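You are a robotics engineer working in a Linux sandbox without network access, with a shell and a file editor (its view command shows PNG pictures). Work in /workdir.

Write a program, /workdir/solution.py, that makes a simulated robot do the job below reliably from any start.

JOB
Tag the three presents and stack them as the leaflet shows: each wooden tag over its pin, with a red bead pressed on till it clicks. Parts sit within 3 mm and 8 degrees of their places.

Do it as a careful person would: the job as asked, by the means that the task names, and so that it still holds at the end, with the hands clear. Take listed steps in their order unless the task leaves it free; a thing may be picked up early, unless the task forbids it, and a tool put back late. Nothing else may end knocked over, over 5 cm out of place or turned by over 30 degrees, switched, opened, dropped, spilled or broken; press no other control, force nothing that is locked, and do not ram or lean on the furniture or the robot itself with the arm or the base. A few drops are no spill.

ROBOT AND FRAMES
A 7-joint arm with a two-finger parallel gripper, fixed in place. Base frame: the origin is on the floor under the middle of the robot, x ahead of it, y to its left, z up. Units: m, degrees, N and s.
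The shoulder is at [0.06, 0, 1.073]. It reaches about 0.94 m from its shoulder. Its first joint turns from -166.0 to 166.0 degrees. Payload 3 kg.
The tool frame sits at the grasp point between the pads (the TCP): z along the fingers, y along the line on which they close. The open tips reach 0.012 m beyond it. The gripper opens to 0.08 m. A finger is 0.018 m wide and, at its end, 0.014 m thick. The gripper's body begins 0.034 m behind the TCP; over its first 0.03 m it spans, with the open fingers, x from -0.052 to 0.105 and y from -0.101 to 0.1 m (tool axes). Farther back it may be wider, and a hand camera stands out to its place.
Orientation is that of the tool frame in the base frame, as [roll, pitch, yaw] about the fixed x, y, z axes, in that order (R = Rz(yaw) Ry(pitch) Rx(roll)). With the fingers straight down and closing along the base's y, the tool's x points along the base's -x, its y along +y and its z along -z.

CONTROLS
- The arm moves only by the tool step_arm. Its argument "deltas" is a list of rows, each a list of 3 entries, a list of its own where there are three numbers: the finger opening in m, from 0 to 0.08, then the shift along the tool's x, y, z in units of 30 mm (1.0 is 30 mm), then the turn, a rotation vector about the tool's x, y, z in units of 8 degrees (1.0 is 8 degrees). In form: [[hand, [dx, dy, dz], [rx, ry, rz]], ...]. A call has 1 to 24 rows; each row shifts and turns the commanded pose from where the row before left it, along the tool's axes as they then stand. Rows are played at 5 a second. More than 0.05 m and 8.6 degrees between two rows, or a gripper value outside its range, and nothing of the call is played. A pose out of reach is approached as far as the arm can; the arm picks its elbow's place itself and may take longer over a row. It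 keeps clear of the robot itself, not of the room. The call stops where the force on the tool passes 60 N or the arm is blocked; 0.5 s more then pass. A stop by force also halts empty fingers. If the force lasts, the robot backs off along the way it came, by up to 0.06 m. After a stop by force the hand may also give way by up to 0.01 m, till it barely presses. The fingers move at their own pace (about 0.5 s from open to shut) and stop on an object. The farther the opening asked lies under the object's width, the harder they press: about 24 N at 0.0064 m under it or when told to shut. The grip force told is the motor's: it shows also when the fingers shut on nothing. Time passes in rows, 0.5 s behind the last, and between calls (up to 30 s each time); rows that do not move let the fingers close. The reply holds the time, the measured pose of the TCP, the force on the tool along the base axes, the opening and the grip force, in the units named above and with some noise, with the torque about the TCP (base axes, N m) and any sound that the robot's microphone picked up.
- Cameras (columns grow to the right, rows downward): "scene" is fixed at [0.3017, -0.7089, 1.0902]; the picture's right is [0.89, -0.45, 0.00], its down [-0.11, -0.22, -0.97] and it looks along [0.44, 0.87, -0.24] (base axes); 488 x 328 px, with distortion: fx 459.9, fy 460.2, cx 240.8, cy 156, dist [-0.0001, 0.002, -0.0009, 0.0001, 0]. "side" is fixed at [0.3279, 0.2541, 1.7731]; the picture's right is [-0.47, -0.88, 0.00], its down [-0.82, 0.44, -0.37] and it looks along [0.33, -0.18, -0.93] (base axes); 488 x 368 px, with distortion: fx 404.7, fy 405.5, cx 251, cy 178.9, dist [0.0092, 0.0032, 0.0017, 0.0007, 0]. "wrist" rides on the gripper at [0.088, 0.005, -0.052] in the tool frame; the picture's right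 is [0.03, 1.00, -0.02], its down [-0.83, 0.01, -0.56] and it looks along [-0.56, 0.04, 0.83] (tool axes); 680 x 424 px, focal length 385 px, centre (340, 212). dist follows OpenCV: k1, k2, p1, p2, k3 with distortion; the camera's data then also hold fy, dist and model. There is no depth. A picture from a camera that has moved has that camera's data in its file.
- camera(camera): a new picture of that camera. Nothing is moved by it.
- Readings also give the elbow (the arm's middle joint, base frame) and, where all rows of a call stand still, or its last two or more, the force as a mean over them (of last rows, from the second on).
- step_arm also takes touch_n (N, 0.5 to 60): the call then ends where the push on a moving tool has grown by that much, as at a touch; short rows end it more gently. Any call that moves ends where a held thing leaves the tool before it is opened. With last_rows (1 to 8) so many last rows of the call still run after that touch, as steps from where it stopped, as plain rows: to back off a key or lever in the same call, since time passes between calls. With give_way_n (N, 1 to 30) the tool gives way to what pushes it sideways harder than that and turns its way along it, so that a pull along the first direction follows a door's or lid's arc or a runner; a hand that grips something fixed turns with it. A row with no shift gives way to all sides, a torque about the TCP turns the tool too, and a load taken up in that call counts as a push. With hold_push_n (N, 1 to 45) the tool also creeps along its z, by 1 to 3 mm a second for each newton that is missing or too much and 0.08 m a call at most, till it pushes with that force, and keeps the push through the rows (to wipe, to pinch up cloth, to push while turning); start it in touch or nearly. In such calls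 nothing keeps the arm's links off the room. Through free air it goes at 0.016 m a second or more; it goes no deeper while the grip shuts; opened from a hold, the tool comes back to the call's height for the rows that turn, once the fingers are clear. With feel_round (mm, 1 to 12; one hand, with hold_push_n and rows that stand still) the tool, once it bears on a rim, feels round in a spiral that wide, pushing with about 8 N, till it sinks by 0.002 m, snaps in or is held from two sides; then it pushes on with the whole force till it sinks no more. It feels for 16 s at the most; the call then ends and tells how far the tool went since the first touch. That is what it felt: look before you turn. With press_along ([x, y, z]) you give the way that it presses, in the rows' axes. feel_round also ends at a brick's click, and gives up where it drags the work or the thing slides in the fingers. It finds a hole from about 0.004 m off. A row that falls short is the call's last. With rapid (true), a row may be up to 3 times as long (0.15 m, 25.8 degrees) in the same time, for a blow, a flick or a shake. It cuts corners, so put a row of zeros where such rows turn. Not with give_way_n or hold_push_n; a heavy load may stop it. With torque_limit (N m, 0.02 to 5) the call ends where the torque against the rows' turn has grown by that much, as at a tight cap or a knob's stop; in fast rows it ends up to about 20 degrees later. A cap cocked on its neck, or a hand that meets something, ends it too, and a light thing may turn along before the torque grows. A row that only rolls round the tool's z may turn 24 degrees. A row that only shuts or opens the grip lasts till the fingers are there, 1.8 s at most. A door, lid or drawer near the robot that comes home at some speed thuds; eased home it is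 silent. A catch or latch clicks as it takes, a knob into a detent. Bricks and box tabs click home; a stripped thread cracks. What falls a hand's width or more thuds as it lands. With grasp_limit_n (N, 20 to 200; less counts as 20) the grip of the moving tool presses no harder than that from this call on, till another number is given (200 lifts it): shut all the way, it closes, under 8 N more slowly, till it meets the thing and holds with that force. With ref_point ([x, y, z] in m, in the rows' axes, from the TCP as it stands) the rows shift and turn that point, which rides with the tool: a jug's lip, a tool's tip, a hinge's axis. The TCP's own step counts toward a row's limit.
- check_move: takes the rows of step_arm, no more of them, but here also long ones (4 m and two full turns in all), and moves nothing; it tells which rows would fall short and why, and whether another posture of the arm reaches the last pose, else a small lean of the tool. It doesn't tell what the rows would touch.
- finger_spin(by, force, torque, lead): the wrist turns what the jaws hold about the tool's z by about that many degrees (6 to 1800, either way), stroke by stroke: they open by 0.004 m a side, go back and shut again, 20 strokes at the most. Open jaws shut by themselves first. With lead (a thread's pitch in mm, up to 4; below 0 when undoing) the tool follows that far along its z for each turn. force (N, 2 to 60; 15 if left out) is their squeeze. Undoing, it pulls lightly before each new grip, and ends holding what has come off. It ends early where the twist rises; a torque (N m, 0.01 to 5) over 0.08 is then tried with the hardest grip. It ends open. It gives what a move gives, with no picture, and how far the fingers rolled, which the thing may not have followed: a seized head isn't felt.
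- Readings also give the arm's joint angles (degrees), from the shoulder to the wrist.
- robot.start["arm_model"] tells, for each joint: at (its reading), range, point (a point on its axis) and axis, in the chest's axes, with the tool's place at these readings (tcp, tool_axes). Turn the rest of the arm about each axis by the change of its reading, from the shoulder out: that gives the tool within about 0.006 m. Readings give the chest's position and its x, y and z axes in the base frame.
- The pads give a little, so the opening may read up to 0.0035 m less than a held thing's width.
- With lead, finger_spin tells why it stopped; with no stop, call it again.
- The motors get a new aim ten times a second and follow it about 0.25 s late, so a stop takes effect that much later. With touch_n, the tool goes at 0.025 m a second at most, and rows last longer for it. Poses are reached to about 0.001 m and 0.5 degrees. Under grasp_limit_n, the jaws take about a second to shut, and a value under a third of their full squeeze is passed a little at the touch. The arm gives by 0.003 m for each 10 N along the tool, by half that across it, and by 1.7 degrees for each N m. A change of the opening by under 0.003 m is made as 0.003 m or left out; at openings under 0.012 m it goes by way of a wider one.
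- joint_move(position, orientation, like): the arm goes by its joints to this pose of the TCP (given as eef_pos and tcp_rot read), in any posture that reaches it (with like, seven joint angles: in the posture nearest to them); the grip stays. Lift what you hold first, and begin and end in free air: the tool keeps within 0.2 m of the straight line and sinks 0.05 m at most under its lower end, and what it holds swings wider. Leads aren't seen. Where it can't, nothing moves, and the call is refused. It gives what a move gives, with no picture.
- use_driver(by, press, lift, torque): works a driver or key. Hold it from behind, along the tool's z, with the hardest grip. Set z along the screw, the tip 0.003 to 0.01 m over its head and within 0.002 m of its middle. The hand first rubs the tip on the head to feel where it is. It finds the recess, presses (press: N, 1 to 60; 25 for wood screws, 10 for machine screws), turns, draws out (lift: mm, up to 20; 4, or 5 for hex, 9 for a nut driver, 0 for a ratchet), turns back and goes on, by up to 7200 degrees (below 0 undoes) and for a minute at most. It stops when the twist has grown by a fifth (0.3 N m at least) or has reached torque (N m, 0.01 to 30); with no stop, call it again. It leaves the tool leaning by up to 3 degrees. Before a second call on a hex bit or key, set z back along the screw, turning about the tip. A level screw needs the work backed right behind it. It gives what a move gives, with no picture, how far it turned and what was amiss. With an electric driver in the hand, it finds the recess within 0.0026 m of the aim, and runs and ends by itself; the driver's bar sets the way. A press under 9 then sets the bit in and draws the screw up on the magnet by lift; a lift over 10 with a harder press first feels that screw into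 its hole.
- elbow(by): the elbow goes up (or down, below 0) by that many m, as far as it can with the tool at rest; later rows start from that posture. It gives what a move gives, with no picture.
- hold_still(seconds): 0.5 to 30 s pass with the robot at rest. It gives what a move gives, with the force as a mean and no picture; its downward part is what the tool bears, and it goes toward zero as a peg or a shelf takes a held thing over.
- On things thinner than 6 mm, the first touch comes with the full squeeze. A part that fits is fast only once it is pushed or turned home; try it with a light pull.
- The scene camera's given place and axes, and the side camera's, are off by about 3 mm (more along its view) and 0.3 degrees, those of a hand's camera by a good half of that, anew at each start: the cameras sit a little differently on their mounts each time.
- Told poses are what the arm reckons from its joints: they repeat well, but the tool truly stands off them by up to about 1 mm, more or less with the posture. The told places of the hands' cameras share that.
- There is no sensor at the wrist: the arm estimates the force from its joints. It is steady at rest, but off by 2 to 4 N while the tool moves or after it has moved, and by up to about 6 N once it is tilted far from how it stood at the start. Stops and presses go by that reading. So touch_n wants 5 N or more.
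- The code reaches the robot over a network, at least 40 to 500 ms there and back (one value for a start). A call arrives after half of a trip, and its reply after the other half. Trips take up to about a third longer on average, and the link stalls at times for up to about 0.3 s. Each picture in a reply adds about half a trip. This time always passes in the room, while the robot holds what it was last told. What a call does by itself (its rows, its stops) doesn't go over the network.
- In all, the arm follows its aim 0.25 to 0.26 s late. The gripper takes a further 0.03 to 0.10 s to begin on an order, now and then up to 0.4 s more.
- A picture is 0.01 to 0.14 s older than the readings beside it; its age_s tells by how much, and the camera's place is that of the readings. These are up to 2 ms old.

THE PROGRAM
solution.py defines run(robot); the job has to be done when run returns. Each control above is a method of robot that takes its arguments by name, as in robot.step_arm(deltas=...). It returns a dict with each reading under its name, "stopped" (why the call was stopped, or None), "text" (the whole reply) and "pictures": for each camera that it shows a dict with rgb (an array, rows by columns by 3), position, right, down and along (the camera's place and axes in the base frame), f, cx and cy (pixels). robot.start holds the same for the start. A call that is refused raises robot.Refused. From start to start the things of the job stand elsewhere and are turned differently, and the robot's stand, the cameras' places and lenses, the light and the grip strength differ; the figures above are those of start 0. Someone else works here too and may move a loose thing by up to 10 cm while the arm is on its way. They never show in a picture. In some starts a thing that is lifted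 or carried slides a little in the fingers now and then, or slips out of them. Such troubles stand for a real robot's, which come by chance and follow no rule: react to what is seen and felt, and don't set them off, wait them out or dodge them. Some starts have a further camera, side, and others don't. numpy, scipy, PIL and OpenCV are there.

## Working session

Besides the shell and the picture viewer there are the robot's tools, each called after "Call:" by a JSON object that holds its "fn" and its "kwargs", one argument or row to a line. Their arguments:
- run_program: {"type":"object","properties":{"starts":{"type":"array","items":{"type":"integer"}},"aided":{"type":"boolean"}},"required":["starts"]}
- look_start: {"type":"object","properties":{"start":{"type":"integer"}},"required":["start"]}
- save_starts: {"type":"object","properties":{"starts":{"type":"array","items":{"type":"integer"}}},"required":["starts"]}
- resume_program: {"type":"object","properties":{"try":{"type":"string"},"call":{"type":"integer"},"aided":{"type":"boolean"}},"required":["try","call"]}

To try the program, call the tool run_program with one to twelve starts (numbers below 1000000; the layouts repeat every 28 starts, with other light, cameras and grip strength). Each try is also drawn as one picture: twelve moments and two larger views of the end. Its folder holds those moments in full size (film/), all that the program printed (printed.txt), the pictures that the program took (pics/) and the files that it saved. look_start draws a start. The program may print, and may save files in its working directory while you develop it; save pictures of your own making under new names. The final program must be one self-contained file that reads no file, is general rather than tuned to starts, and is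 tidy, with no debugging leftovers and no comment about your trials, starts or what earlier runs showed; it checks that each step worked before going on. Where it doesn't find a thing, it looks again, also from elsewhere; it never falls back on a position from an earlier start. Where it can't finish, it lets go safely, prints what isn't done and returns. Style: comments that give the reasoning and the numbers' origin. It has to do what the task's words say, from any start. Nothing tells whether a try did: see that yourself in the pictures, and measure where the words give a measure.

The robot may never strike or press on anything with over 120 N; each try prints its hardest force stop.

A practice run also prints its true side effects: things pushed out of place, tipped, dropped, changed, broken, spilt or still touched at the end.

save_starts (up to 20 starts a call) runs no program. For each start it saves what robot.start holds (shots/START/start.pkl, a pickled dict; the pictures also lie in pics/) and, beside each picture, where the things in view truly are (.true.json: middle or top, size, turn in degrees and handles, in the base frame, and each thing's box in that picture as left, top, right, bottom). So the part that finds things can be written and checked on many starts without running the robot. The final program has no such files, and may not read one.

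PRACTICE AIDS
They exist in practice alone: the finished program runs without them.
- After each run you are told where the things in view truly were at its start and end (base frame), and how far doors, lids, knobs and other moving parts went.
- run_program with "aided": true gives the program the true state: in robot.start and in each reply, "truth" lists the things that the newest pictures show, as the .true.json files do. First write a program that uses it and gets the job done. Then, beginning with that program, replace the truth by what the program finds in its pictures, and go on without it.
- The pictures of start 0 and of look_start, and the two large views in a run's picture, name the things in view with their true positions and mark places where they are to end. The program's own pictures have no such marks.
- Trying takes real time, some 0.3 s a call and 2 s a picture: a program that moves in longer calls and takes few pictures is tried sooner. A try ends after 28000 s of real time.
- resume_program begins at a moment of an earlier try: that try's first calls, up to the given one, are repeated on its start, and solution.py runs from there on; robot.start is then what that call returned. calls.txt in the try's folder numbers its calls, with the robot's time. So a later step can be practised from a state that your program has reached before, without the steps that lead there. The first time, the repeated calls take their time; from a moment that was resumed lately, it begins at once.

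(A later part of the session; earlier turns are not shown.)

```bash
cd /workdir/dev; wc -l p/*.py dbg.py; cat p/10_geom.py p/15_hand.py; cut -c1-160 p/20_outlines.py | head -40
```

```text
  109 p/10_geom.py
  100 p/15_hand.py
   78 p/20_outlines.py
  241 p/30_vision.py
  191 p/40_view.py
   97 p/50_arm.py
  215 p/60_scene.py
  478 p/70_job.py
   34 dbg.py
 1543 total
import collections
import itertools

import cv2
import numpy as np
from scipy import fft, ndimage
from scipy.spatial.transform import Rotation

MM = 0.001
UP = np.array([0.0, 0.0, 1.0])


# ---------------------------------------------------------------- geometry
# Poses are 4 x 4 matrices; lengths are in m and angles in degrees.

def pose(position=(0, 0, 0), rotation=None):
    result = np.eye(4)
    result[:3, 3] = position
    if rotation is not None:
        result[:3, :3] = rotation
    return result


def rot(vector):
    """The matrix of a rotation vector given in degrees."""
    return cv2.Rodrigues(np.radians(np.asarray(vector, float)))[0]


def rot_vector(matrix):
    return Rotation.from_matrix(matrix[:3, :3]).as_rotvec(degrees=True)


def inv(frame):
    return pose(-frame[:3, :3].T @ frame[:3, 3], frame[:3, :3].T)


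def apply(frame, points):
    return np.asarray(points) @ frame[:3, :3].T + frame[:3, 3]


def shifted(frame, shift):
    return pose(frame[:3, 3] + shift, frame[:3, :3])


def level_pose(position, yaw):
    return pose(position, rot(UP * yaw))


def yaw_of(frame):
    return np.degrees(np.arctan2(frame[1, 0] - frame[0, 1], frame[0, 0] + frame[1, 1]))


def tilt_of(frame):
    return np.degrees(np.arccos(np.clip(frame[2, 2], -1, 1)))


def wrap(angle):
    return (angle + 180) % 360 - 180


def norm(vectors):
    return np.linalg.norm(vectors, axis=-1)


def unit(vectors):
    return vectors / np.maximum(norm(vectors), 1e-12)[..., None]


def apart(a, b):
    """Distance and angle between two poses."""
    return norm(a[:3, 3] - b[:3, 3]), norm(rot_vector(inv(a) @ b))


class Block:
    """A box in space: it stands for a thing that hides others or may be hit."""

    def __init__(self, frame, low, high):
        low, high = np.minimum(low, high), np.maximum(low, high)
        self.frame = frame @ pose((low + high) / 2)
        self.half = (high - low) / 2
        # The upright box round it is what the hand has to stay above.
        self.upright = inv(level_pose(self.frame[:3, 3], yaw_of(frame)))
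        self.extent = np.abs(self.upright[:3, :3] @ frame[:3, :3]) @ self.half
        self.top = self.frame[2, 3] + self.extent[2]

    def beside(self, points):
        """How far outside the points lie as seen from above (below 0: inside)."""
        return (np.abs(apply(self.upright, points)) - self.extent)[..., :2].max(-1)

    def hides(self, eye, points):
        local = inv(self.frame)
        start = apply(local, eye)
        ray = apply(local, points) - start + 1e-12
        a, b = (-self.half - start) / ray, (self.half - start) / ray
        enter, leave = np.minimum(a, b).max(-1), np.maximum(a, b).min(-1)
        return (enter < leave) & (enter < 1) & (leave > 0)

    def surface(self, spacing):
        ticks = [np.linspace(-1, 1, int(np.ceil(2 * half / spacing)) + 1) for half in self.half]
        grid = np.stack(np.meshgrid(*ticks), -1).reshape(-1, 3)
        return apply(self.frame, grid[np.abs(grid).max(1) == 1] * self.half)


def clearance(points, blocks, margin):
    """How far the points could sink till they meet a block, each widened by `margin`."""
    return min((points[block.beside(points) < margin, 2].min(initial=np.inf) - block.top
                for block in blocks), default=np.inf)


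# ---------------------------------------------------------------- the hand

SHOULDER = np.array([0.06, 0.0, 1.073])
FINGERS_DOWN = np.diag([-1.0, 1.0, -1.0])
TIP = 12 * MM               # how far the fingertips reach beyond the TCP
WIDE = 0.08

# Boxes in the tool frame, in mm, from the robot's data and from pictures of the hand:
# palm, housing, rear box, camera with its bracket, and flange.
HAND_BOXES = (((-22, -101, -50), (22, 101, -34)), ((-31, -101, -100), (31, 101, -50)),
              ((-52, -16, -100), (-28, 16, -45)), ((60, -22, -100), (112, 22, -45)),
              ((-50, -50, -200), (50, 50, -100)))
HAND_POINTS = np.vstack([Block(np.eye(4), *np.array(box) * MM).surface(10 * MM)
                         for box in HAND_BOXES])
# A finger, from its pad's face: the tip, and the shank that slants outward above it.
FINGER_BOXES = (((-9, 0, -8), (9, 14, 12)), ((-11, 0, -16), (11, 21, -9)),
                ((-11, 0, -34), (11, 26, -16)))


def finger_blocks(tool, opening, grow=0):
    grown = np.array(FINGER_BOXES) + np.array([[-1, -0.3, -1], [1, 1, 1]]) * grow
    return [Block(tool @ pose((0, side * opening / 2, 0)), *box * (1, side, 1) * MM)
            for side in (-1, 1) for box in grown]


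FINGER_POINTS = np.vstack([Block(np.eye(4), *np.array(box) * MM).surface(5 * MM)
                           for box in FINGER_BOXES])


def finger_points(opening):
    one = FINGER_POINTS + (0, opening / 2, 0)
    return np.vstack([one, one * (1, -1, 1)])


def azimuth(point):
    return np.degrees(np.arctan2(point[1] - SHOULDER[1], point[0] - SHOULDER[0]))


def radius_of(point):
    return norm((point - SHOULDER)[..., :2])


def outward(point):
    return unit((point - SHOULDER) * (1, 1, 0))


def polar(angle, radius, height):
    return SHOULDER * (1, 1, 0) + rot(UP * angle) @ (radius, 0, height)


def hand_pose(position, heading, lean=(0, 0, 0)):
    """Fingers down and the camera looking toward `heading`, then turned by `lean`."""
    return pose(position, rot(lean) @ rot(UP * heading) @ FINGERS_DOWN)


def lean_of(tool):
    axis = np.cross(-UP, tool[:3, 2])
    return unit(axis) * np.degrees(np.arctan2(norm(axis), -tool[2, 2]))


TWIST_MIDDLE = 45           # the last joint's range is 164 degrees to each side of this


def twist_of(tool, near=TWIST_MIDDLE):
    """The hand's heading against the arm's direction, counted within 180 degrees of `near`."""
    heading = yaw_of(rot(-lean_of(tool)) @ tool[:3, :3] @ FINGERS_DOWN)
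    return near + wrap(heading - azimuth(tool[:3, 3]) - near)


def wrist_of(tool):
    """The wrist's centre: by the arm model, 207 mm behind the TCP and 88 mm off its axis."""
    axis = tool[:3, 2]
    flange = tool[:3, 3] - 0.207 * axis
    away = flange - SHOULDER
    return flange - 0.088 * unit(away - axis * (away @ axis))


def spare_reach(tool):
    """What is left of the 719 mm from the shoulder to the wrist of the stretched arm."""
    return 0.719 - norm(wrist_of(tool) - SHOULDER)


# `pose` is the tool in the part's frame before the fingers shut, `held` the same once the part
# has come flat against the pads. `kind` is "sides", "pin", or "flat" for a tag lying flat.
Grasp = collections.namedtuple("Grasp", "cost pose held width opening kind")


def grasps_at(point, width, headings, pitches, cost=0.0, rolls=(0,), kind="sides"):
    """Ways to grip with the fingers' lowest corner at `point`. Upright and wide open is best;
    leaning gains reach, and a narrow opening fits between neighbours."""
    for heading, pitch in itertools.product(headings, {0, *pitches, *np.negative(pitches)}):
        slant = np.radians(abs(pitch))
        upright = hand_pose(point + UP * (TIP * np.cos(slant) + 9 * MM * np.sin(slant)), heading)
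        held = upright @ pose(rotation=rot((0, pitch, 0)))
        yield Grasp(cost + abs(pitch) / 12 + 1, held, held, width, width + 9 * MM, kind)
        for roll in rolls:
            yield Grasp(cost + abs(pitch) / 12 + abs(roll) / 4,
                        held @ pose(rotation=rot((roll, 0, 0))), held, width, width + 20 * MM, kind)


# ---------------------------------------------------------------- the tags' outlines
# Traced from close pictures, upright as on the leaflet: x y pairs in 0.1 mm from the middle of
# the hole. The outer loop comes first, then the cut-outs; the wood is always on the left.

REINDEER_OUTLINE = """
    43 -538 55 -536 70 -528 95 -503 106 -481 119 -432 119 -406 116 -384 104 -353 102 -336 101
    -316 110 -263 111 -233 104 -204 96 -157 96 -125 100 -116 107 -110 135 -103 151 -93 162 -83
    180 -53 189 -10 188 -2 179 -3 126 -16 111 -23 80 -44 67 -42 64 -35 122 -5 196 30 244 59 267
    80 279 97 293 128 295 167 290 193 279 225 269 232 260 229 262 217 277 187 277 162 274 137
    268 120 261 111 254 109 249 115 252 138 250 156 240 195 219 229 210 239 202 240 196 236 196
    228 211 212 223 187 229 164 232 148 232 122 228 98 220 80 210 73 207 73 204 77 201 113 182
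    165 165 188 157 189 152 185 153 178 166 156 178 120 185 87 183 68 179 56 170 45 163 42 155
    40 150 44 147 76 141 99 134 114 129 118 125 118 120 114 121 107 129 87 129 45 122 29 107 18
    72 5 65 4 60 14 61 34 56 61 45 81 35 87 28 82 36 59 35 46 30 39 2 47 -14 46 -32 40 -37 43
    -35 66 -37 71 -45 73 -50 69 -56 60 -61 31 -65 25 -80 37 -88 49 -93 60 -96 79 -95 94 -90 112
    -71 149 -70 158 -75 164 -83 163 -93 152 -106 130 -114 99 -118 58 -125 61 -152 89 -164 114
    -172 139 -174 174 -171 208 -161 250 -160 265 -166 270 -172 270 -181 258 -189 218 -191 198
    -192 146 -179 90 -185 88 -201 99 -212 113 -216 127 -218 153 -202 196 -203 205 -211 208 -222
    199 -235 149 -240 147 -254 170 -260 197 -260 219 -267 222 -270 217 -270 209 -263 169 -252
    135 -242 116 -230 100 -200 68 -161 48 -154 42 -155 20 -152 2 -142 -31 -135 -44 -116 -67 -97
    -74 -85 -85 -85 -97 -96 -109 -138 -138 -142 -154 -142 -165 -137 -175 -119 -200 -104 -205 -75
    -207 -67 -216 -69 -231 -78 -267 -97 -304 -120 -329 -153 -349 -170 -369 -173 -387 -173 -410
    -170 -427 -159 -457 -137 -487 -114 -507 -96 -519 -67 -533 -42 -541 -7 -546 34 -543; -17 -14
    -20 -6 -22 6 -13 18 -6 21 5 21 18 15 21 6 22 -1 14 -18 -1 -23"""
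NUTCRACKER_OUTLINE = """
    86 -839 93 -830 95 -812 92 -799 85 -789 73 -786 52 -786 46 -779 55 -773 79 -774 82 -771 81
    -732 84 -701 75 -679 76 -653 82 -592 89 -582 103 -575 107 -569 111 -549 128 -529 134 -514
    134 -483 138 -438 133 -329 141 -314 141 -301 135 -278 123 -268 56 -265 52 -260 51 -254 54
    -245 61 -238 58 -220 71 -208 76 -198 68 -171 69 -159 75 -150 70 -136 77 -55 68 -42 37 -39 33
    -37 34 -33 45 -16 47 -2 44 15 33 34 25 39 15 44 -9 47 -33 37 -45 17 -47 7 -47 -12 -35 -36
    -42 -38 -56 -38 -69 -41 -78 -50 -72 -139 -79 -151 -70 -164 -77 -197 -71 -208 -59 -220 -63
    -236 -53 -254 -53 -264 -58 -266 -129 -267 -140 -274 -144 -285 -146 -309 -136 -332 -140 -423
    -136 -474 -137 -514 -129 -533 -111 -555 -104 -578 -89 -583 -84 -592 -76 -676 -83 -700 -80
    -770 -75 -773 -49 -772 -43 -777 -47 -784 -77 -784 -85 -787 -92 -793 -95 -809 -90 -825 -76
    -840 -62 -846 -40 -844 -29 -837 -20 -829 -13 -813 -8 -790 -8 -737 0 -729 5 -732 10 -742 11
    -785 14 -802 21 -820 35 -833 50 -842 72 -846; -73 -406 -65 -400 -50 -403 -34 -401 24 -403 52
    -399 48 -394 37 -393 -24 -389 -62 -394 -73 -387 -74 -381 -73 -373 -63 -368 -48 -371 -20 -371
    30 -374 58 -368 65 -371 73 -379 70 -390 62 -397 71 -406 72 -416 66 -424 61 -426 28 -422 -30
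    -419 -59 -426 -68 -422 -73 -415; 44 -577 36 -569 18 -500 18 -492 44 -481 67 -479 72 -482 77
    -491 90 -533 99 -556 100 -566 90 -577 84 -580 61 -583; -99 -565 -95 -548 -73 -482 -62 -480
```

```bash
cd /workdir/dev; cat p/30_vision.py
```

```text
# ---------------------------------------------------------------- the parts

class Part:
    """A thing of the job: the edges by which it is known, and where it was last seen.

    Its measures are nominal mm, of which each is `mm` metres long in this kit.
    An edge sample has a point, a tangent and a direction across the edge. If it
    is `signed`, the colour mix `channel` falls in that direction; else any
    contrast will do. `faces` are the two normals that decide whether it shows.
    """
    base = None                 # the part that it is to sit on
    seat = np.zeros(3)          # where on that
    placed = False              # whether it has been seen there
    TILT_SLACK = 10             # how freely a fit may turn it

    def __init__(self, name, low, high, channel):
        self.name = name
        self.low, self.high = np.array(low, float), np.array(high, float)
        self.channel = np.array(channel, np.float32)
        self.mm = 0.96 * MM     # kits come a few percent under nominal; this is measured later
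        self.frame = None
        self.samples = []

    def add_edge(self, a, b, across, faces, signed, spacing, radius=0.0):
        count = max(1, round(norm(b - a) / spacing))
        for share in (np.arange(count) + 0.5) / count:
            self.samples.append((a + (b - a) * share, unit(b - a), across, *faces, signed, radius))

    def add_loop(self, corners, spacing):
        corners = np.c_[corners, np.zeros(len(corners))]
        for a, b in zip(corners, np.roll(corners, -1, 0)):
            self.add_edge(a, b, unit(np.cross(b - a, UP)), (UP, UP), True, spacing)

    def finish(self, inset, outset):
        (self.points, self.tangents, self.across, self.face_a, self.face_b,
         self.signed, self.radius) = (np.array(column) for column in zip(*self.samples))
        # The signed edges of the top face are the pattern that is searched for, and colours
        # are sampled on both sides of them.
        self.pattern = self.signed & (self.face_a[:, 2] > 0.9)
        marks, across = self.points[self.pattern], self.across[self.pattern]
        self.patches = marks - across * inset, marks + across * outset

    def edges(self, eye):
        """Point, tangent, way across and signedness of the edges seen from `eye`."""
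        sight = unit(eye - self.points)
        a, b = (sight * self.face_a).sum(1), (sight * self.face_b).sum(1)
        # Marks need a face that isn't seen edge-on; a rounded edge counts only as outline.
        shown = np.where(self.signed, a > 0.25, a * b < 0)
        out = unit(np.cross(self.tangents, sight))
        out *= np.sign((out * self.across).sum(1))[:, None]
        points = self.points + out * self.radius[:, None]
        return points[shown], self.tangents[shown], self.across[shown], self.signed[shown]

    def at(self, points):
        return apply(self.frame, np.asarray(points) * self.mm)

    def middle(self):
        return self.at((self.low + self.high) / 2)

    def body(self):
        return Block(self.frame, self.low * self.mm, self.high * self.mm)

    def blocks(self):
        return [self.body()]

    def goal(self, turn=0):
        return self.base.frame @ level_pose(self.seat * self.mm, turn)

    def error(self):
        """How far it is from its goal: sideways, in height and in angle."""
        offset = inv(self.goal()) @ self.frame
        return norm(offset[:2, 3]), abs(offset[2, 3]), norm(rot_vector(offset))

    def in_place(self, lenience=1.0):
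        return all(np.array(self.error()) < np.array(self.TOLERANCE) * lenience)


class Present(Part):
    """A box with a pin where its two ribbons cross; its origin is the middle of its top."""
    HEIGHT, ROUNDING, PIN_HEIGHT, RIBBON = 45.0, 2.2, 12.6, 7.6
    STEP, YAW_STEP, MIN_SCORE = 2.2 * MM, 4, 0.62
    TOLERANCE = 1.5 * MM, 2 * MM, 2.5
    TURNS = (0,)

    def __init__(self, name, size, pin, channel, colours_fit):
        half = np.array([size[0], size[1], self.HEIGHT]) / 2
        middle = -UP * half[2]
        super().__init__(name, middle - half, middle + half, channel)
        self.pin = np.array([*pin, 0.0])
        self.colours_fit = colours_fit
        axes = np.eye(3)
        for i, j, si, sj in itertools.product(range(3), range(3), (-1, 1), (-1, 1)):
            if i == j:
                continue
            k = 3 - i - j
            face, side, run = si * axes[i], sj * axes[j], axes[k] * (half[k] - 2)
            if i < j:
                core = middle + face * (half[i] - self.ROUNDING) + side * (half[j] - self.ROUNDING)
                self.add_edge(core - run, core + run, unit(face + side), (face, side),
                              False, 3.0, self.ROUNDING)
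            if j < 2 and face[2] >= 0:
                ribbon = self.RIBBON if i == 2 else self.RIBBON - 0.5
                line = middle + face * (half[i] + 0.1) + axes[j] * pin[j] + side * ribbon / 2
                stretches = [(-run, run)]
                if i == 2:
                    gap = self.RIBBON / 2 + 1
                    stretches = [(-run, axes[k] * (pin[k] - gap)), (axes[k] * (pin[k] + gap), run)]
                for a, b in stretches:
                    self.add_edge(line + a, line + b, side, (face, face), True, 2.0)
        self.finish(4, 5)

    def blocks(self):
        low, high = self.pin - (2, 2, 0), self.pin + (2, 2, self.PIN_HEIGHT)
        return [self.body(), Block(self.frame, low * self.mm, high * self.mm)]

    def grasps(self):
        # With the tips 20 mm deep, the shanks stay above a neighbour of the same height.
        return [grasp for along in (0, -20, 20, -40, 40)
                for grasp in grasps_at(np.array([0, along, -20]) * MM, 2 * self.high[0] * self.mm,
                                       (-90, 90), (10, 20, 30, 40), abs(along) / 25,
                                       (0, -7, 7, -14, 14))]

    def pin_grasps(self):
        return list(grasps_at(self.pin * self.mm + UP * 1.5 * MM, 3 * self.mm, range(0, 360, 15),
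                              (15, 25, 35, 45), 8.0, kind="pin"))


class Tag(Part):
    """A flat cut-out; its origin is the middle of its hole, on the upper face."""
    THICKNESS = 3.1
    STEP, YAW_STEP, MIN_SCORE = 1.1 * MM, 4, 0.72
    TOLERANCE = 1.8 * MM, 2 * MM, 4.5       # the hole has 1 mm of play round the pin
    TURNS = (0,)

    def __init__(self, name, outlines, handle):
        loops = [np.array(loop.split(), float).reshape(-1, 2) / 10 for loop in outlines.split(";")]
        super().__init__(name, [*loops[0].min(0), -self.THICKNESS], [*loops[0].max(0), 0],
                         (1.0, 0.0, -0.6))
        self.handle = np.array([*handle, -self.THICKNESS])
        self.width = np.ptp(loops[0][np.abs(loops[0][:, 1] - handle[1]) < 10, 0])
        for loop in loops:
            self.add_loop(loop, 1.0)
        self.finish(0.8, 1.5)

    def edges(self, eye):
        # The cut sides are burnt black, so a side that faces the eye is always darker than
        # the top. Behind the other edges there may be anything.
        sight = unit(eye - self.points)
        return self.points, self.tangents, self.across, (sight * self.across).sum(1) > 0.1

    def grasps(self):
        # The camera goes on the hole's side, so that it sees hole and pin together.
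        handle, width = self.handle * self.mm, self.width * self.mm
        return [*grasps_at(handle - UP * 3 * MM, width, (-90,), (5, 10, 15, 20, 30), 0, (0, -6, 6)),
                *grasps_at(handle + UP * 0.6 * MM, width, (-90,), (5, 10, 20), 4, (0, -3, 3), "flat")]

    @staticmethod
    def colours_fit(wood, _):
        return wood[0] > 1.1 * wood[2]


class Bead(Part):
    """A ball with a flat, bored foot; its origin is the ball's centre."""
    RADIUS, FOOT = 9.0, 7.2
    CLICK_WAY = 1.5             # it slides freely on its pin but for this last stretch
    STEP, YAW_STEP, MIN_SCORE = 1.8 * MM, 360, 0.55
    TOLERANCE = 2 * MM, 3 * MM, 360
    TURNS = range(0, 360, 30)
    TILT_SLACK = 0.001

    def __init__(self):
        r = self.RADIUS
        super().__init__("red bead", (-r, -r, -self.FOOT), (r, r, r), (0.5, -0.7, -0.3))
        angles = np.linspace(0, 2 * np.pi, 60, endpoint=False)
        self.circle = np.c_[np.cos(angles), np.sin(angles)]
        self.add_loop(self.circle * r, 1.0)
        self.finish(3, 6)
        self.clicked = False

    def edges(self, eye):
        sight = unit(eye)
        first = unit(np.cross(sight, (0.6, 0.8, 0.0)))
        out = self.circle @ np.array([first, np.cross(sight, first)])
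        sine = self.RADIUS / norm(eye)
        rim = self.RADIUS * (out * np.sqrt(max(1 - sine ** 2, 0)) + sight * sine)
        return rim, np.cross(sight, out), out, np.ones(len(out), bool)

    def grasps(self):
        return list(grasps_at(UP * (2 * MM - self.FOOT * self.mm), 2 * self.RADIUS * self.mm,
                              self.TURNS, (15, 30, 40)))

    @staticmethod
    def colours_fit(ball, _):
        return ball[0] > 1.6 * ball[1]


class Board(Part):
    """The grey work board, darker than the table; its origin is the middle of its top."""
    STEP, YAW_STEP = 6 * MM, 2
    # What stands on it, as middle (x, y), size (x, y) and height, from pictures of the kit:
    # three blocks for the tags and three studs for the beads.
    FITTINGS = ((340, 65, 22, 50, 8), (252, 65, 14, 54, 8), (175, 65, 14, 48, 8),
                (321, -65, 4, 4, 6), (255, -65, 4, 4, 6), (190, -65, 4, 4, 6))

    def __init__(self):
        super().__init__("board", (-380, -145, -9), (380, 145, 0), (-0.5, -0.3, -0.2))
        self.add_loop(np.array([(-1, -1), (1, -1), (1, 1), (-1, 1)]) * self.high[:2], 6.0)
        self.finish(15, 15)

    def fittings(self):
        return [Block(self.frame @ pose(np.array([x, y, 0]) * self.mm),
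                      *np.array([(-a / 2, -b / 2, 0), (a / 2, b / 2, height)]) * self.mm)
                for x, y, a, b, height in self.FITTINGS]

    @staticmethod
    def colours_fit(board, table):
        return table.sum() > board.sum()


def make_kit():
    """The parts, with their sizes and places as the leaflet's view from above shows them."""
    brown = Present("brown present", (250, 150), (-78, 18), (0.7, -1.0, 0.3),
                    lambda ribbon, paper: ribbon[0] > 1.4 * ribbon[1] and paper[0] > paper[2])
    green = Present("green present", (54, 130), (0, 44), (0.4, 0.3, 0.3),
                    lambda ribbon, paper: ribbon[0] > 1.3 * paper[0] and paper[1] > paper[0])
    starry = Present("starry present", (54, 115), (0, 37), (-0.4, -0.3, -0.3),
                     lambda ribbon, paper: paper[0] > 1.3 * ribbon[0] and ribbon[1] > ribbon[0])
    for present, x in ((green, 3), (starry, 90)):
        present.base, present.seat = brown, np.array([x, 0, Present.HEIGHT])
    # A tag's handle lies where its two sides are nearest to parallel.
    tags = [Tag("reindeer tag", REINDEER_OUTLINE, (-2.6, -36.0)),
            Tag("nutcracker tag", NUTCRACKER_OUTLINE, (0.0, -40.0)),
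            Tag("candy cane tag", CANDY_OUTLINE, (-2.5, -34.5))]
    presents = [brown, green, starry]
    beads = [Bead() for _ in presents]
    for present, tag, bead in zip(presents, tags, beads):
        tag.base, tag.seat = present, present.pin + UP * Tag.THICKNESS
        bead.base, bead.seat = present, tag.seat + UP * Bead.FOOT
    return presents, tags, beads
```

```bash
cd /workdir/dev; cat p/40_view.py p/50_arm.py
```

```text
# ---------------------------------------------------------------- pictures

GAMMA = 2.2


class Optics:
    """What holds for all wrist pictures of one run."""

    def __init__(self):
        self.correction = np.eye(4)     # from the camera's told pose to its true one


class View:
    """A picture of the wrist camera, with where camera and fingers were."""

    def __init__(self, picture, tool, opening, optics):
        self.rgb = np.asarray(picture["rgb"])
        axes = np.c_[picture["right"], picture["down"], picture["along"]]
        self.told = pose(picture["position"], Rotation.from_matrix(axes).as_matrix())
        self.f = float(picture["f"])
        self.centre = np.array([picture["cx"], picture["cy"]]) - 0.5    # as a pixel index
        self.size = np.array(self.rgb.shape[1::-1])
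        self.tool, self.optics = tool, optics
        self.arm_error = np.zeros(3)
        self.in_the_way = finger_blocks(tool, opening, grow=3)

    @property
    def camera(self):
        return shifted(self.told @ self.optics.correction, self.arm_error)

    def project(self, points):
        local = apply(inv(self.camera), points)
        return self.f * local[..., :2] / np.maximum(local[..., 2:], 1e-4) + self.centre

    def shows(self, points, blocks=()):
        pixels, eye = self.project(points), self.camera[:3, 3]
        shown = ((pixels > 4) & (pixels < self.size - 5)).all(-1)
        for block in (*self.in_the_way, *blocks):
            shown &= ~block.hides(eye, points)
        return shown

    def colours(self, pixels):
        rows_columns = np.moveaxis(pixels[..., ::-1], -1, 0)
        planes = [ndimage.map_coordinates(self.rgb[..., k], rows_columns, np.float32,
                                          order=1, mode="nearest") for k in range(3)]
        return np.stack(planes, -1)


def match_edges(view, part, frame, reach, blocks):
    """Look for each of the part's edges within `reach` pixels across it.

    Gives, for all edges in sight: where they are in space, how many pixels they move
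    for each m of shift, how far off they were found, if they were, and which of the
    part's axes they run along.
    """
    camera = view.camera
    points, tangents, across, signed = part.edges(apply(inv(frame), camera[:3, 3]) / part.mm)
    points = apply(frame, points * part.mm)
    shown = view.shows(points, blocks)
    points, signed, axis = points[shown], signed[shown], np.abs(tangents[shown]).argmax(1)
    tangents, across = tangents[shown] @ frame[:3, :3].T, across[shown] @ frame[:3, :3].T
    pixels = view.project(points)
    along = unit(view.project(points + tangents * 1e-4) - pixels)
    normal = along[:, ::-1] * (1, -1)
    normal *= np.sign((normal * (view.project(points + across * 1e-4) - pixels)).sum(1))[:, None]

    steps = np.arange(-reach - 2.0, reach + 2.01, 0.5)
    line = pixels[:, None] + normal[:, None] * steps[:, None]
    profile = sum(view.colours(line + along[:, None] * k) for k in (-1, 0, 1)) / 3
    # Blur mixes light, not grey values: with the gamma left in, edges shift to their dark side.
    grey = profile.max(1).mean(1)[:, None] + 3
    light = (profile / grey[..., None]) ** GAMMA * grey[..., None] / GAMMA
    slope = 2 * ndimage.gaussian_filter1d(light, 1.4, axis=1, order=1, mode="nearest")
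    strength = np.where(signed[:, None], -slope @ part.channel, norm(slope) / np.sqrt(3))
    before, middle, after = strength[:, :-2], strength[:, 1:-1], strength[:, 2:]
    # The threshold lies over the grain and over the soft shadows of the hand.
    floor = 1.0 + 0.01 * grey
    peaks = np.where((middle >= before) & (middle > after) & (middle > floor), middle, 0)
    merit = np.sqrt(peaks) * np.exp(-0.5 * (steps[1:-1] / reach) ** 2)
    best = np.arange(len(points)), merit.argmax(1)
    bend = np.minimum(before[best] - 2 * middle[best] + after[best], -1e-6)
    offset = steps[1:-1][best[1]] + 0.25 * (before[best] - after[best]) / bend
    found = merit[best] > 0

    local = apply(inv(camera), points)
    pull = np.c_[normal, -(normal * local[:, :2]).sum(1) / local[:, 2]] * view.f / local[:, 2:]
    telling = found | (grey[:, 0] > 25)         # in black shadow, a missing edge says nothing
    return [each[telling] for each in
            (points, pull @ camera[:3, :3].T, np.where(found, offset, 0), found, axis)]


class Fit:
    """A fitted pose, from `seen` edge samples along each axis of which `matched` match."""

    def __init__(self, frame, matched, seen):
        self.frame, self.count = frame, seen.sum()
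        self.evidence = 3 * matched.sum() - 2 * seen.sum()      # a miss counts as two matches
        # A box that has slid along itself still matches its long edges: the worst axis counts.
        self.score = min((matched / np.maximum(seen, 1))[seen >= min(12, seen.max())])


def fit_part(views, part, frame, slack, reaches=(8, 5, 3, 2, 2), blocks=(), calibrate=False):
    """Fit a part's pose to its edges in the views, by robust Gauss-Newton steps.

    `slack` tells how far the pose may differ from `frame` (three shifts in mm and
    three turns in degrees, base axes). With `calibrate`, the camera's mounting and
    the part's size are fitted too, and each view may be off by the arm's own error.
    """
    optics, prior = views[0].optics, frame
    spread = np.r_[np.array(slack[:3]) * MM, slack[3:]]
    if calibrate:
        # The robot's data: mounting off by 2 mm (more along the view) and 0.2 degrees;
        # tool poses off by up to 1 mm, though much alike nearby. Sizes differ by some percent.
        spread = np.r_[spread, 0.05, np.array([2, 2, 3]) * MM, [0.2] * 3,
                       [0.15 * MM] * 3 * len(views)]
    for reach in reaches:
        normal, gradient = np.diag(spread ** -2.0), np.zeros(len(spread))
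        gradient[:6] = np.r_[prior[:3, 3] - frame[:3, 3], rot_vector(prior @ inv(frame))]
        if calibrate:
            gradient[7:] = -np.r_[optics.correction[:3, 3], rot_vector(optics.correction),
                                  np.ravel([view.arm_error for view in views])]
        gradient /= spread ** 2
        matched, seen = np.zeros(3), np.zeros(3)
        for k, view in enumerate(views):
            points, pull, offset, found, axis = match_edges(view, part, frame, reach, blocks)
            arm = points - frame[:3, 3]
            rows = np.zeros((len(points), len(spread)))
            rows[:, :6] = np.c_[pull, np.radians(np.cross(arm, pull))]
            if calibrate:
                axes, eye = view.camera[:3, :3], view.camera[:3, 3]
                rows[:, 6:13] = np.c_[(pull * arm).sum(1), -pull @ axes,
                                      -np.radians(np.cross(points - eye, pull)) @ axes]
                rows[:, 13 + 3 * k:16 + 3 * k] = -pull
            weight = found / (1 + (offset / (0.3 * reach + 0.3)) ** 2) ** 2
            normal += rows.T @ (rows * weight[:, None])
            gradient += rows.T @ (offset * weight)
            close = np.abs(offset) < 1.1 + 0.4 * MM * norm(pull)    # grain, and the model's error
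            matched += np.bincount(axis, found & close, 3)
            seen += np.bincount(axis, minlength=3)
        step = np.linalg.solve(normal, gradient)
        frame = pose(frame[:3, 3] + step[:3], rot(step[3:6]) @ frame[:3, :3])
        if calibrate:
            part.mm *= 1 + step[6]
            optics.correction = optics.correction @ pose(step[7:10], rot(step[10:13]))
            for view, shift in zip(views, step[13:].reshape(-1, 3)):
                view.arm_error = view.arm_error + shift
    return Fit(frame, matched, seen)


def pattern_colours(view, part, frame, blocks):
    """The colours on the two sides of the part's pattern; None if that is hidden."""
    patches = [apply(frame, patch * part.mm) for patch in part.patches]
    sides = [view.colours(view.project(points))[view.shows(points, blocks)] for points in patches]
    return [np.median(side, 0) for side in sides] if min(map(len, sides)) >= 8 else None


def search_part(views, part, plane, reach, keep, yaw_range=180):
    """The best places for a part's top pattern on a plane, within `reach` (x, y) of its origin.

    Edge directions are correlated, not brightness, so shadows and exposure don't count.
    Several views agree only on what does lie in the plane, not on the leaflet's drawings.
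    """
    marks = part.points[part.pattern, :2] @ (1, 1j) * part.mm / part.STEP
    across = part.across[part.pattern, :2] @ (1, 1j)
    sizes = [fft.next_fast_len(int(2 * (r / part.STEP + np.abs(marks).max())) + 2) for r in reach]
    x, y = np.meshgrid(*((np.arange(size) - size // 2) * part.STEP for size in sizes))
    points = apply(plane, np.stack([x, y, np.zeros_like(x)], -1))
    field, cover = 0, 0
    for view in views:
        valid = cv2.resize(view.shows(points[::4, ::4]).astype(np.uint8), sizes)
        picture = view.colours(view.project(points))
        mix = picture @ part.channel / (ndimage.gaussian_filter(picture.mean(2), 2) + 15)
        slope = (ndimage.gaussian_filter(mix, 1, order=(0, 1))
                 + 1j * ndimage.gaussian_filter(mix, 1, order=(1, 0)))
        field, cover = field - valid * slope / (np.abs(slope) + 0.03), cover + valid
    field = fft.fft2((field / np.maximum(cover, 1)).astype(np.complex64))
    best, best_yaw = np.zeros(x.shape, np.float32), np.zeros(x.shape)
    for yaw in range(-yaw_range, yaw_range, part.YAW_STEP):
        turn = np.exp(1j * np.radians(yaw))
        cells = np.round(marks * turn)
        pattern = np.zeros(x.shape, np.complex64)
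        np.add.at(pattern, (cells.imag.astype(int), cells.real.astype(int)), across * turn)
        score = fft.ifft2(field * np.conj(fft.fft2(pattern))).real / len(marks)
        best_yaw[score > best] = yaw
        best = np.maximum(best, score)
    best *= (np.abs(x) <= reach[0]) & (np.abs(y) <= reach[1])
    peaks = np.argwhere((best == ndimage.maximum_filter(best, 7)) & (best > 0.05))
    peaks = sorted(map(tuple, peaks), key=lambda cell: -best[cell])[:keep]
    return [plane @ level_pose((x[cell], y[cell], 0), best_yaw[cell]) for cell in peaks]


# ---------------------------------------------------------------- the arm

class Arm:
    """Moves to absolute poses. The robot's rows add to its last aim, so that is tracked."""

    def __init__(self, robot):
        self.robot = robot
        self.optics = Optics()
        self.opening = WIDE
        self.clicks = 0
        self.read(robot.start)
        self.aim = self.tool
        first = View(robot.start["pictures"]["wrist"], self.tool, WIDE, self.optics)
        self.mount = inv(self.tool) @ first.told

    def read(self, reply):
        self.tool = pose(reply["eef_pos"],
                         Rotation.from_euler("xyz", reply["tcp_rot"], degrees=True).as_matrix())
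        self.joints = reply["joint angles"]
        self.width = reply["gripper_width"]
        self.force = np.array(reply.get("mean force", reply["force"]))
        self.clicks += any(word in str(reply.get("heard")) for word in ("snap", "click"))

    def move(self, *targets, stride=0.04, rest=0, **options):
        """Go straight through the poses, `stride` m a row; tells why it stopped, if it did."""
        rows = []
        for target in targets:
            start = self.aim
            way, turn = target[:3, 3] - start[:3, 3], rot_vector(inv(start) @ target)
            count = int(max(norm(way) / stride, norm(turn) / 8)) + 1
            for k in range(count):
                step = way / count @ start[:3, :3] @ rot(turn * k / count)
                rows.append([self.opening, (step / 0.03).tolist(), (turn / count / 8).tolist()])
            self.aim = target
        rows += [[self.opening, [0, 0, 0], [0, 0, 0]]] * rest
        for first in range(0, len(rows), 24):
            reply = self.robot.step_arm(deltas=rows[first:first + 24], **options)
            self.read(reply)
            if reply["stopped"]:
                self.aim = self.tool
                return reply["stopped"]
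        return None

    def rise(self, height):
        return self.move(shifted(self.aim, UP * height), stride=0.015)

    def sink(self, depth, stride=4 * MM, force=8):
        """Go down till `depth` or a touch. The force reading drifts by up to 4 N on the way."""
        return self.move(shifted(self.aim, -UP * depth), stride=stride, touch_n=force)

    def settle(self, target, tolerance, point=(0, 0, 0)):
        """Bring a point of the tool frame to where it is at `target`, as seen from above.

        The joints stick and slip by up to 1 mm, so this may take several steps.
        """
        self.aim = self.tool
        self.move(target, stride=0.01, rest=1)
        for step in range(8):
            error = apply(target, point) - apply(self.tool, point)
            if norm(error[:2]) < tolerance + step * 0.05 * MM:
                break
            self.move(shifted(self.aim, 0.8 * error), rest=1)
        self.aim = self.tool

    def grip(self, opening):
        self.opening = float(np.clip(opening, 0, WIDE))
        self.move(rest=2)

    def look(self):
        picture = self.robot.camera(camera="wrist")["pictures"]["wrist"]
        return View(picture, self.tool, self.width, self.optics)

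    def sweep(self, target):
        """Poses on an arc round the base to `target`; the hand never turns across its stop."""
        now = twist_of(self.tool, -self.joints[6])
        then = twist_of(target, now)
        # Swinging the elbow lets the hand go some degrees past 180 from the middle of its
        # range, which saves a whole turn for a small correction.
        if abs(then - now) > 25 or abs(then - TWIST_MIDDLE) > 188:
            then = twist_of(target)
        start, end = ([azimuth(tool[:3, 3]), radius_of(tool[:3, 3]), tool[2, 3], twist,
                       *lean_of(tool)] for tool, twist in ((self.tool, now), (target, then)))
        change = np.subtract(end, start)
        way = norm([np.radians(change[0]) * max(start[1], end[1]), *change[1:3]])
        turn = norm([change[0] + change[3], *change[4:]])
        count = int(max(way / 0.036, turn / 7.5)) + 2
        return [hand_pose(polar(*k[:3]), k[0] + k[3], k[4:]) for k in np.linspace(start, end, count)]

    def view_pose(self, point, distance, heading):
        """An upright pose with `point` in the middle of what the fingers leave of the picture."""
        tool = hand_pose((0, 0, 0), heading)
        tool = shifted(tool, point - apply(tool @ self.mount, np.array([0, -0.08, 1]) * distance))
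        while spare_reach(tool) < 0.02 and radius_of(tool[:3, 3]) > 0.5:
            tool = shifted(tool, -0.01 * outward(tool[:3, 3]))
        return shifted(tool, outward(tool[:3, 3]) * max(0, 0.33 - radius_of(tool[:3, 3])))
```

```bash
cd /workdir/dev; cat p/60_scene.py
```

```text
# ---------------------------------------------------------------- the scene

class Scene:
    """What is known of the things on the table, and what follows from it for the hand."""

    def __init__(self):
        self.presents, self.tags, self.beads = make_kit()
        self.parts = self.presents + self.tags + self.beads     # in the leaflet's order
        self.brown = self.presents[0]
        self.board = Board()

    def load_of(self, part):
        """The part and all that sits on it."""
        riders = [rider for rider in self.parts if rider.base is part and rider.placed]
        return [part] + [each for rider in riders for each in self.load_of(rider)]

    def update(self, part, frame):
        for rider in self.load_of(part)[1:]:
            rider.frame = frame @ inv(part.frame) @ rider.frame
        part.frame = frame

    def blocks(self, but=()):
        return [block for part in self.parts if part.frame is not None and part not in but
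                for block in part.blocks()]

    def obstacles(self, but=()):
        if self.board.frame is None:
            return self.blocks(but)
        table = Block(self.board.frame, (-2, -2, -0.1), (2, 2, self.board.low[2] * self.board.mm))
        return [table, self.board.body(), *self.board.fittings(), *self.blocks(but)]

    def levels_near(self, part, point, reach):
        """The heights of the tops that show from above round `point`."""
        ticks = np.linspace(-reach, reach, 13)
        grid = point + np.array(list(itertools.product(ticks, ticks, [0])))
        tops = [np.where(block.beside(grid) < 0, block.top, 0)
                for block in self.obstacles(self.load_of(part))]
        return np.unique(np.max(tops, 0))

    # ------------------------------------------------------------ seeing

    def best_fit(self, part, view, guesses, depth_slack=20):
        fits = []
        for guess in guesses:
            # What sits on the part hides the same edges wherever the part is.
            known = part.frame
            self.update(part, guess)
            blocks = self.blocks([part])
            self.update(part, known)
            # A pose that may tilt from the first can go astray; one that may not can get stuck.
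            slack = np.array([20, 20, depth_slack, *[part.TILT_SLACK] * 3])
            untilted = fit_part([view], part, guess, slack * (1, 1, 1, 1e-3, 1e-3, 1),
                                (8, 6, 4, 3), blocks).frame
            fit = max((fit_part([view], part, start, slack, reaches, blocks) for start, reaches
                       in ((untilted, (3, 3, 2, 2)), (guess, (12, 8, 8, 5, 5, 3, 3, 2)))),
                      key=lambda fit: fit.evidence)
            colours = pattern_colours(view, part, fit.frame, blocks)
            # An outline alone is believed only where the part was expected.
            own = part.colours_fit(*colours) if colours else guess is known
            trace(part.name, "fit", fit.score, fit.count, fit.frame, own, colours and np.int32(colours).tolist()) if fit.score > .5 or guess is known else 0
            if own and fit.count >= 20 and fit.score >= part.MIN_SCORE:
                fits.append(fit)
        return max(fits, key=lambda fit: fit.evidence, default=None)

    def search(self, part, view, centre, reach, levels):
        """The best fit of a part that lies, turned any way, on one of the levels."""
        guesses = []
        for level in levels:
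            plane = level_pose((*centre[:2], level - part.low[2] * part.mm), azimuth(centre))
            guesses += search_part([view], part, plane, (reach, reach), 4)
        # From afar, a bead's size says nothing about its distance.
        return self.best_fit(part, view, guesses, 0.01 if isinstance(part, Bead) else 20)

    def measure(self, part, view, in_hand=False):
        """Update a part that is within 2 cm of where it should be; tells whether it is."""
        fit = self.best_fit(part, view, [part.frame])
        if fit is None or fit.score < 0.85:
            guesses = search_part([view], part, part.frame, (0.02, 0.02), 3, 24)
            fit = self.best_fit(part, view, [part.frame, *guesses])
        if fit is not None:
            self.update(part, fit.frame)
            if not in_hand:
                self.put_to_rest(part, view)
        return fit is not None

    def confirm(self, part, view):
        """Measure a part; where it is hidden, what sits on it shows that it hasn't moved."""
        fits = ((self.best_fit(rider, view, [rider.frame]), rider) for rider in self.load_of(part)[1:])
        return self.measure(part, view) or any(
            fit and apart(fit.frame, rider.frame)[0] < 2.5 * MM for fit, rider in fits)

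    def put_to_rest(self, part, view):
        """Sharpen a fit by what is known of things at rest: one picture tells little about a
        part's height, or about the last two degrees of its tilt."""
        position = part.frame[:3, 3]
        height, slack = position[2], [5, 5, 2, 0.001, 0.001, min(part.TILT_SLACK, 5)]
        aside, above, _ = part.error() if part.base else (np.inf,) * 3
        if tilt_of(part.frame) > 2.5:
            return
        if isinstance(part, Bead):
            heights = self.levels_near(part, position, 2 * MM) + Bead.FOOT * part.mm
            if aside < 5 * MM:
                heights = [part.goal()[2, 3] + (not part.clicked) * Bead.CLICK_WAY * part.mm]
            height, slack[2] = min(heights, key=lambda z: abs(z - position[2])), 0.001
        elif aside < 6 * MM and above < 3.5 * MM:
            height, slack[2] = part.goal()[2, 3], 0.001
        ray = position - view.camera[:3, 3]
        frame = level_pose(position + ray * (height - position[2]) / ray[2], yaw_of(part.frame))
        self.update(part, fit_part([view], part, frame, slack, (3, 2, 2), self.blocks([part])).frame)
        trace(part.name, "rest", part.frame)

    # ------------------------------------------------------------ planning

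    def trespass(self, tool):
        """How far the hand reaches out of the work area, where unknown things may stand."""
        if self.board.frame is None:
            return 0.0
        points = apply(tool, np.array([(0, -100, -40), (0, 100, -40), (110, 0, -50)]) * MM)
        outside = [block.beside(points) - 0.06 for block in self.blocks()]
        return max(0.0, np.min([self.board.body().beside(points) - 0.04, *outside], 0).max())

    def room_under(self, tool, openings, part):
        """How far the hand could sink while its fingers are round `part`, at all these openings."""
        fingers = np.vstack([finger_points(opening) for opening in openings])
        others = self.obstacles(self.load_of(part))
        wrist = wrist_of(tool)[None] - UP * 0.07        # the arm is about 12 cm thick there
        return min(clearance(apply(tool, fingers), others, 2 * MM),
                   clearance(apply(tool, HAND_POINTS), others, 5 * MM) - 1 * MM,
                   clearance(wrist, others, 0.06))

    def effort(self, tool, openings, part, may_stay_up=0.0):
        """The cost of a pose for taking or leaving a part; infinite if it can't be had."""
        twist = abs(twist_of(tool) - TWIST_MIDDLE)
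        # Beyond the wrist's range the elbow has to swing, which costs reach.
        spare = spare_reach(tool) - (12 if twist > 155 else 6) * MM
        if spare < 0:
            return np.inf
        lacking = max(0.0, -self.room_under(tool, openings, part))
        if lacking > may_stay_up:
            return np.inf
        return (twist / 400 + max(0, twist - 140) / 20 + max(0, 1 - spare / 0.015)
                + self.trespass(tool) / 0.02 + lacking / 0.004)

    def best_grasp(self, part, grasps, goals=None):
        """The cheapest grasp with which the part can be taken, and left at one of the goals."""
        best, least = None, np.inf
        own = [block for each in self.load_of(part) for block in each.blocks()]
        for grasp in sorted(grasps, key=lambda grasp: grasp.cost):
            if grasp.cost >= least:
                break
            tool = part.frame @ grasp.pose
            if spare_reach(tool) < 0 or clearance(apply(tool, HAND_POINTS), own, 5 * MM) < 1 * MM:
                continue
            cost = grasp.cost + self.effort(tool, (grasp.opening, grasp.width), part,
                                            1.5 * MM if grasp.kind == "flat" else 0)
            if goals and cost < least:
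                cost += min(self.leaving_effort(part, goal @ grasp.held, grasp.width)
                            for goal in goals)
            if cost < least:
                best, least = grasp, cost
        return best

    def leaving_effort(self, part, tool, width):
        # A tag that is threaded on its pin may slide down the rest of the way.
        return self.effort(tool, [width + RELEASE], part, (8 if isinstance(part, Tag) else 1) * MM)

    def free_place(self, part, held, width):
        """The nearest pose on the board where a held part can be left and easily taken again."""
        board, others = self.board.body(), self.blocks(self.load_of(part)) + self.board.fittings()
        outline = Block(np.eye(4), part.low * part.mm, part.high * part.mm).surface(0.015)
        places = []
        for x, y, turn in itertools.product(range(-340, 341, 20), range(-120, 121, 20),
                                            (0, -25, 25, -50, 50)):
            place = level_pose(self.board.at((x, y, -part.low[2])), yaw_of(part.frame) + turn)
            if 0.4 < radius_of(place[:3, 3]) < 0.76:
                places.append((apart(place, part.frame)[0] + abs(turn) * MM, place))
        for _, place in sorted(places, key=lambda entry: entry[0]):
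            points = apply(place, outline)
            if (board.beside(points).max() < -5 * MM and clearance(points, others, 0.025) > 0
                    and self.leaving_effort(part, place @ held, width) < np.inf):
                return place
        return None

    def awkwardness(self, frame):
        """By how much the brown present, if at `frame`, is out of the place for work (else < 0).

        Tags and beads go on with an upright hand, which reaches 0.79 m; and pressing on a pin
        that overhangs the board would tip the stack.
        """
        pins = np.array([present.seat + present.pin for present in self.presents])
        handles = pins + [tag.handle for tag in self.tags]
        spots = apply(frame, np.vstack([pins, handles]) * self.brown.mm)
        return max(radius_of(spots).max() - 0.79, self.board.body().beside(spots[:3]).max() + 0.01)

    def best_pull(self):
        """The shortest free way to draw the brown present by its pin into a place for work."""
        brown = self.brown
        others = self.blocks(self.load_of(brown)) + self.board.fittings()
        outline = apply(inv(brown.frame), brown.body().surface(0.015))
        pulls = []
        for direction in range(0, 360, 15):
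            step, frame, overlap = rot(UP * direction) @ (5 * MM, 0, 0), brown.frame, 0.0
            for count in range(1, 37):
                # A dragged box turns like one whose friction acts at its corners.
                pin = apply(frame, brown.pin * brown.mm)
                lever = pin - frame[:3, 3]
                turn = np.cross(lever, step) / (norm(brown.high * brown.mm) ** 2 + lever @ lever)
                frame = pose(pin + step, rot(np.degrees(turn))) @ pose(-pin) @ frame
                points = apply(frame, outline)
                overlap += sum(max(0, 5 * MM - block.beside(points).min()) for block in others)
                left = max(0.0, self.awkwardness(frame) + 0.012)
                pulls.append((count * 5 * MM + 3 * overlap + 10 * left, count * step))
        return min(pulls, key=lambda entry: entry[0])[1]
```

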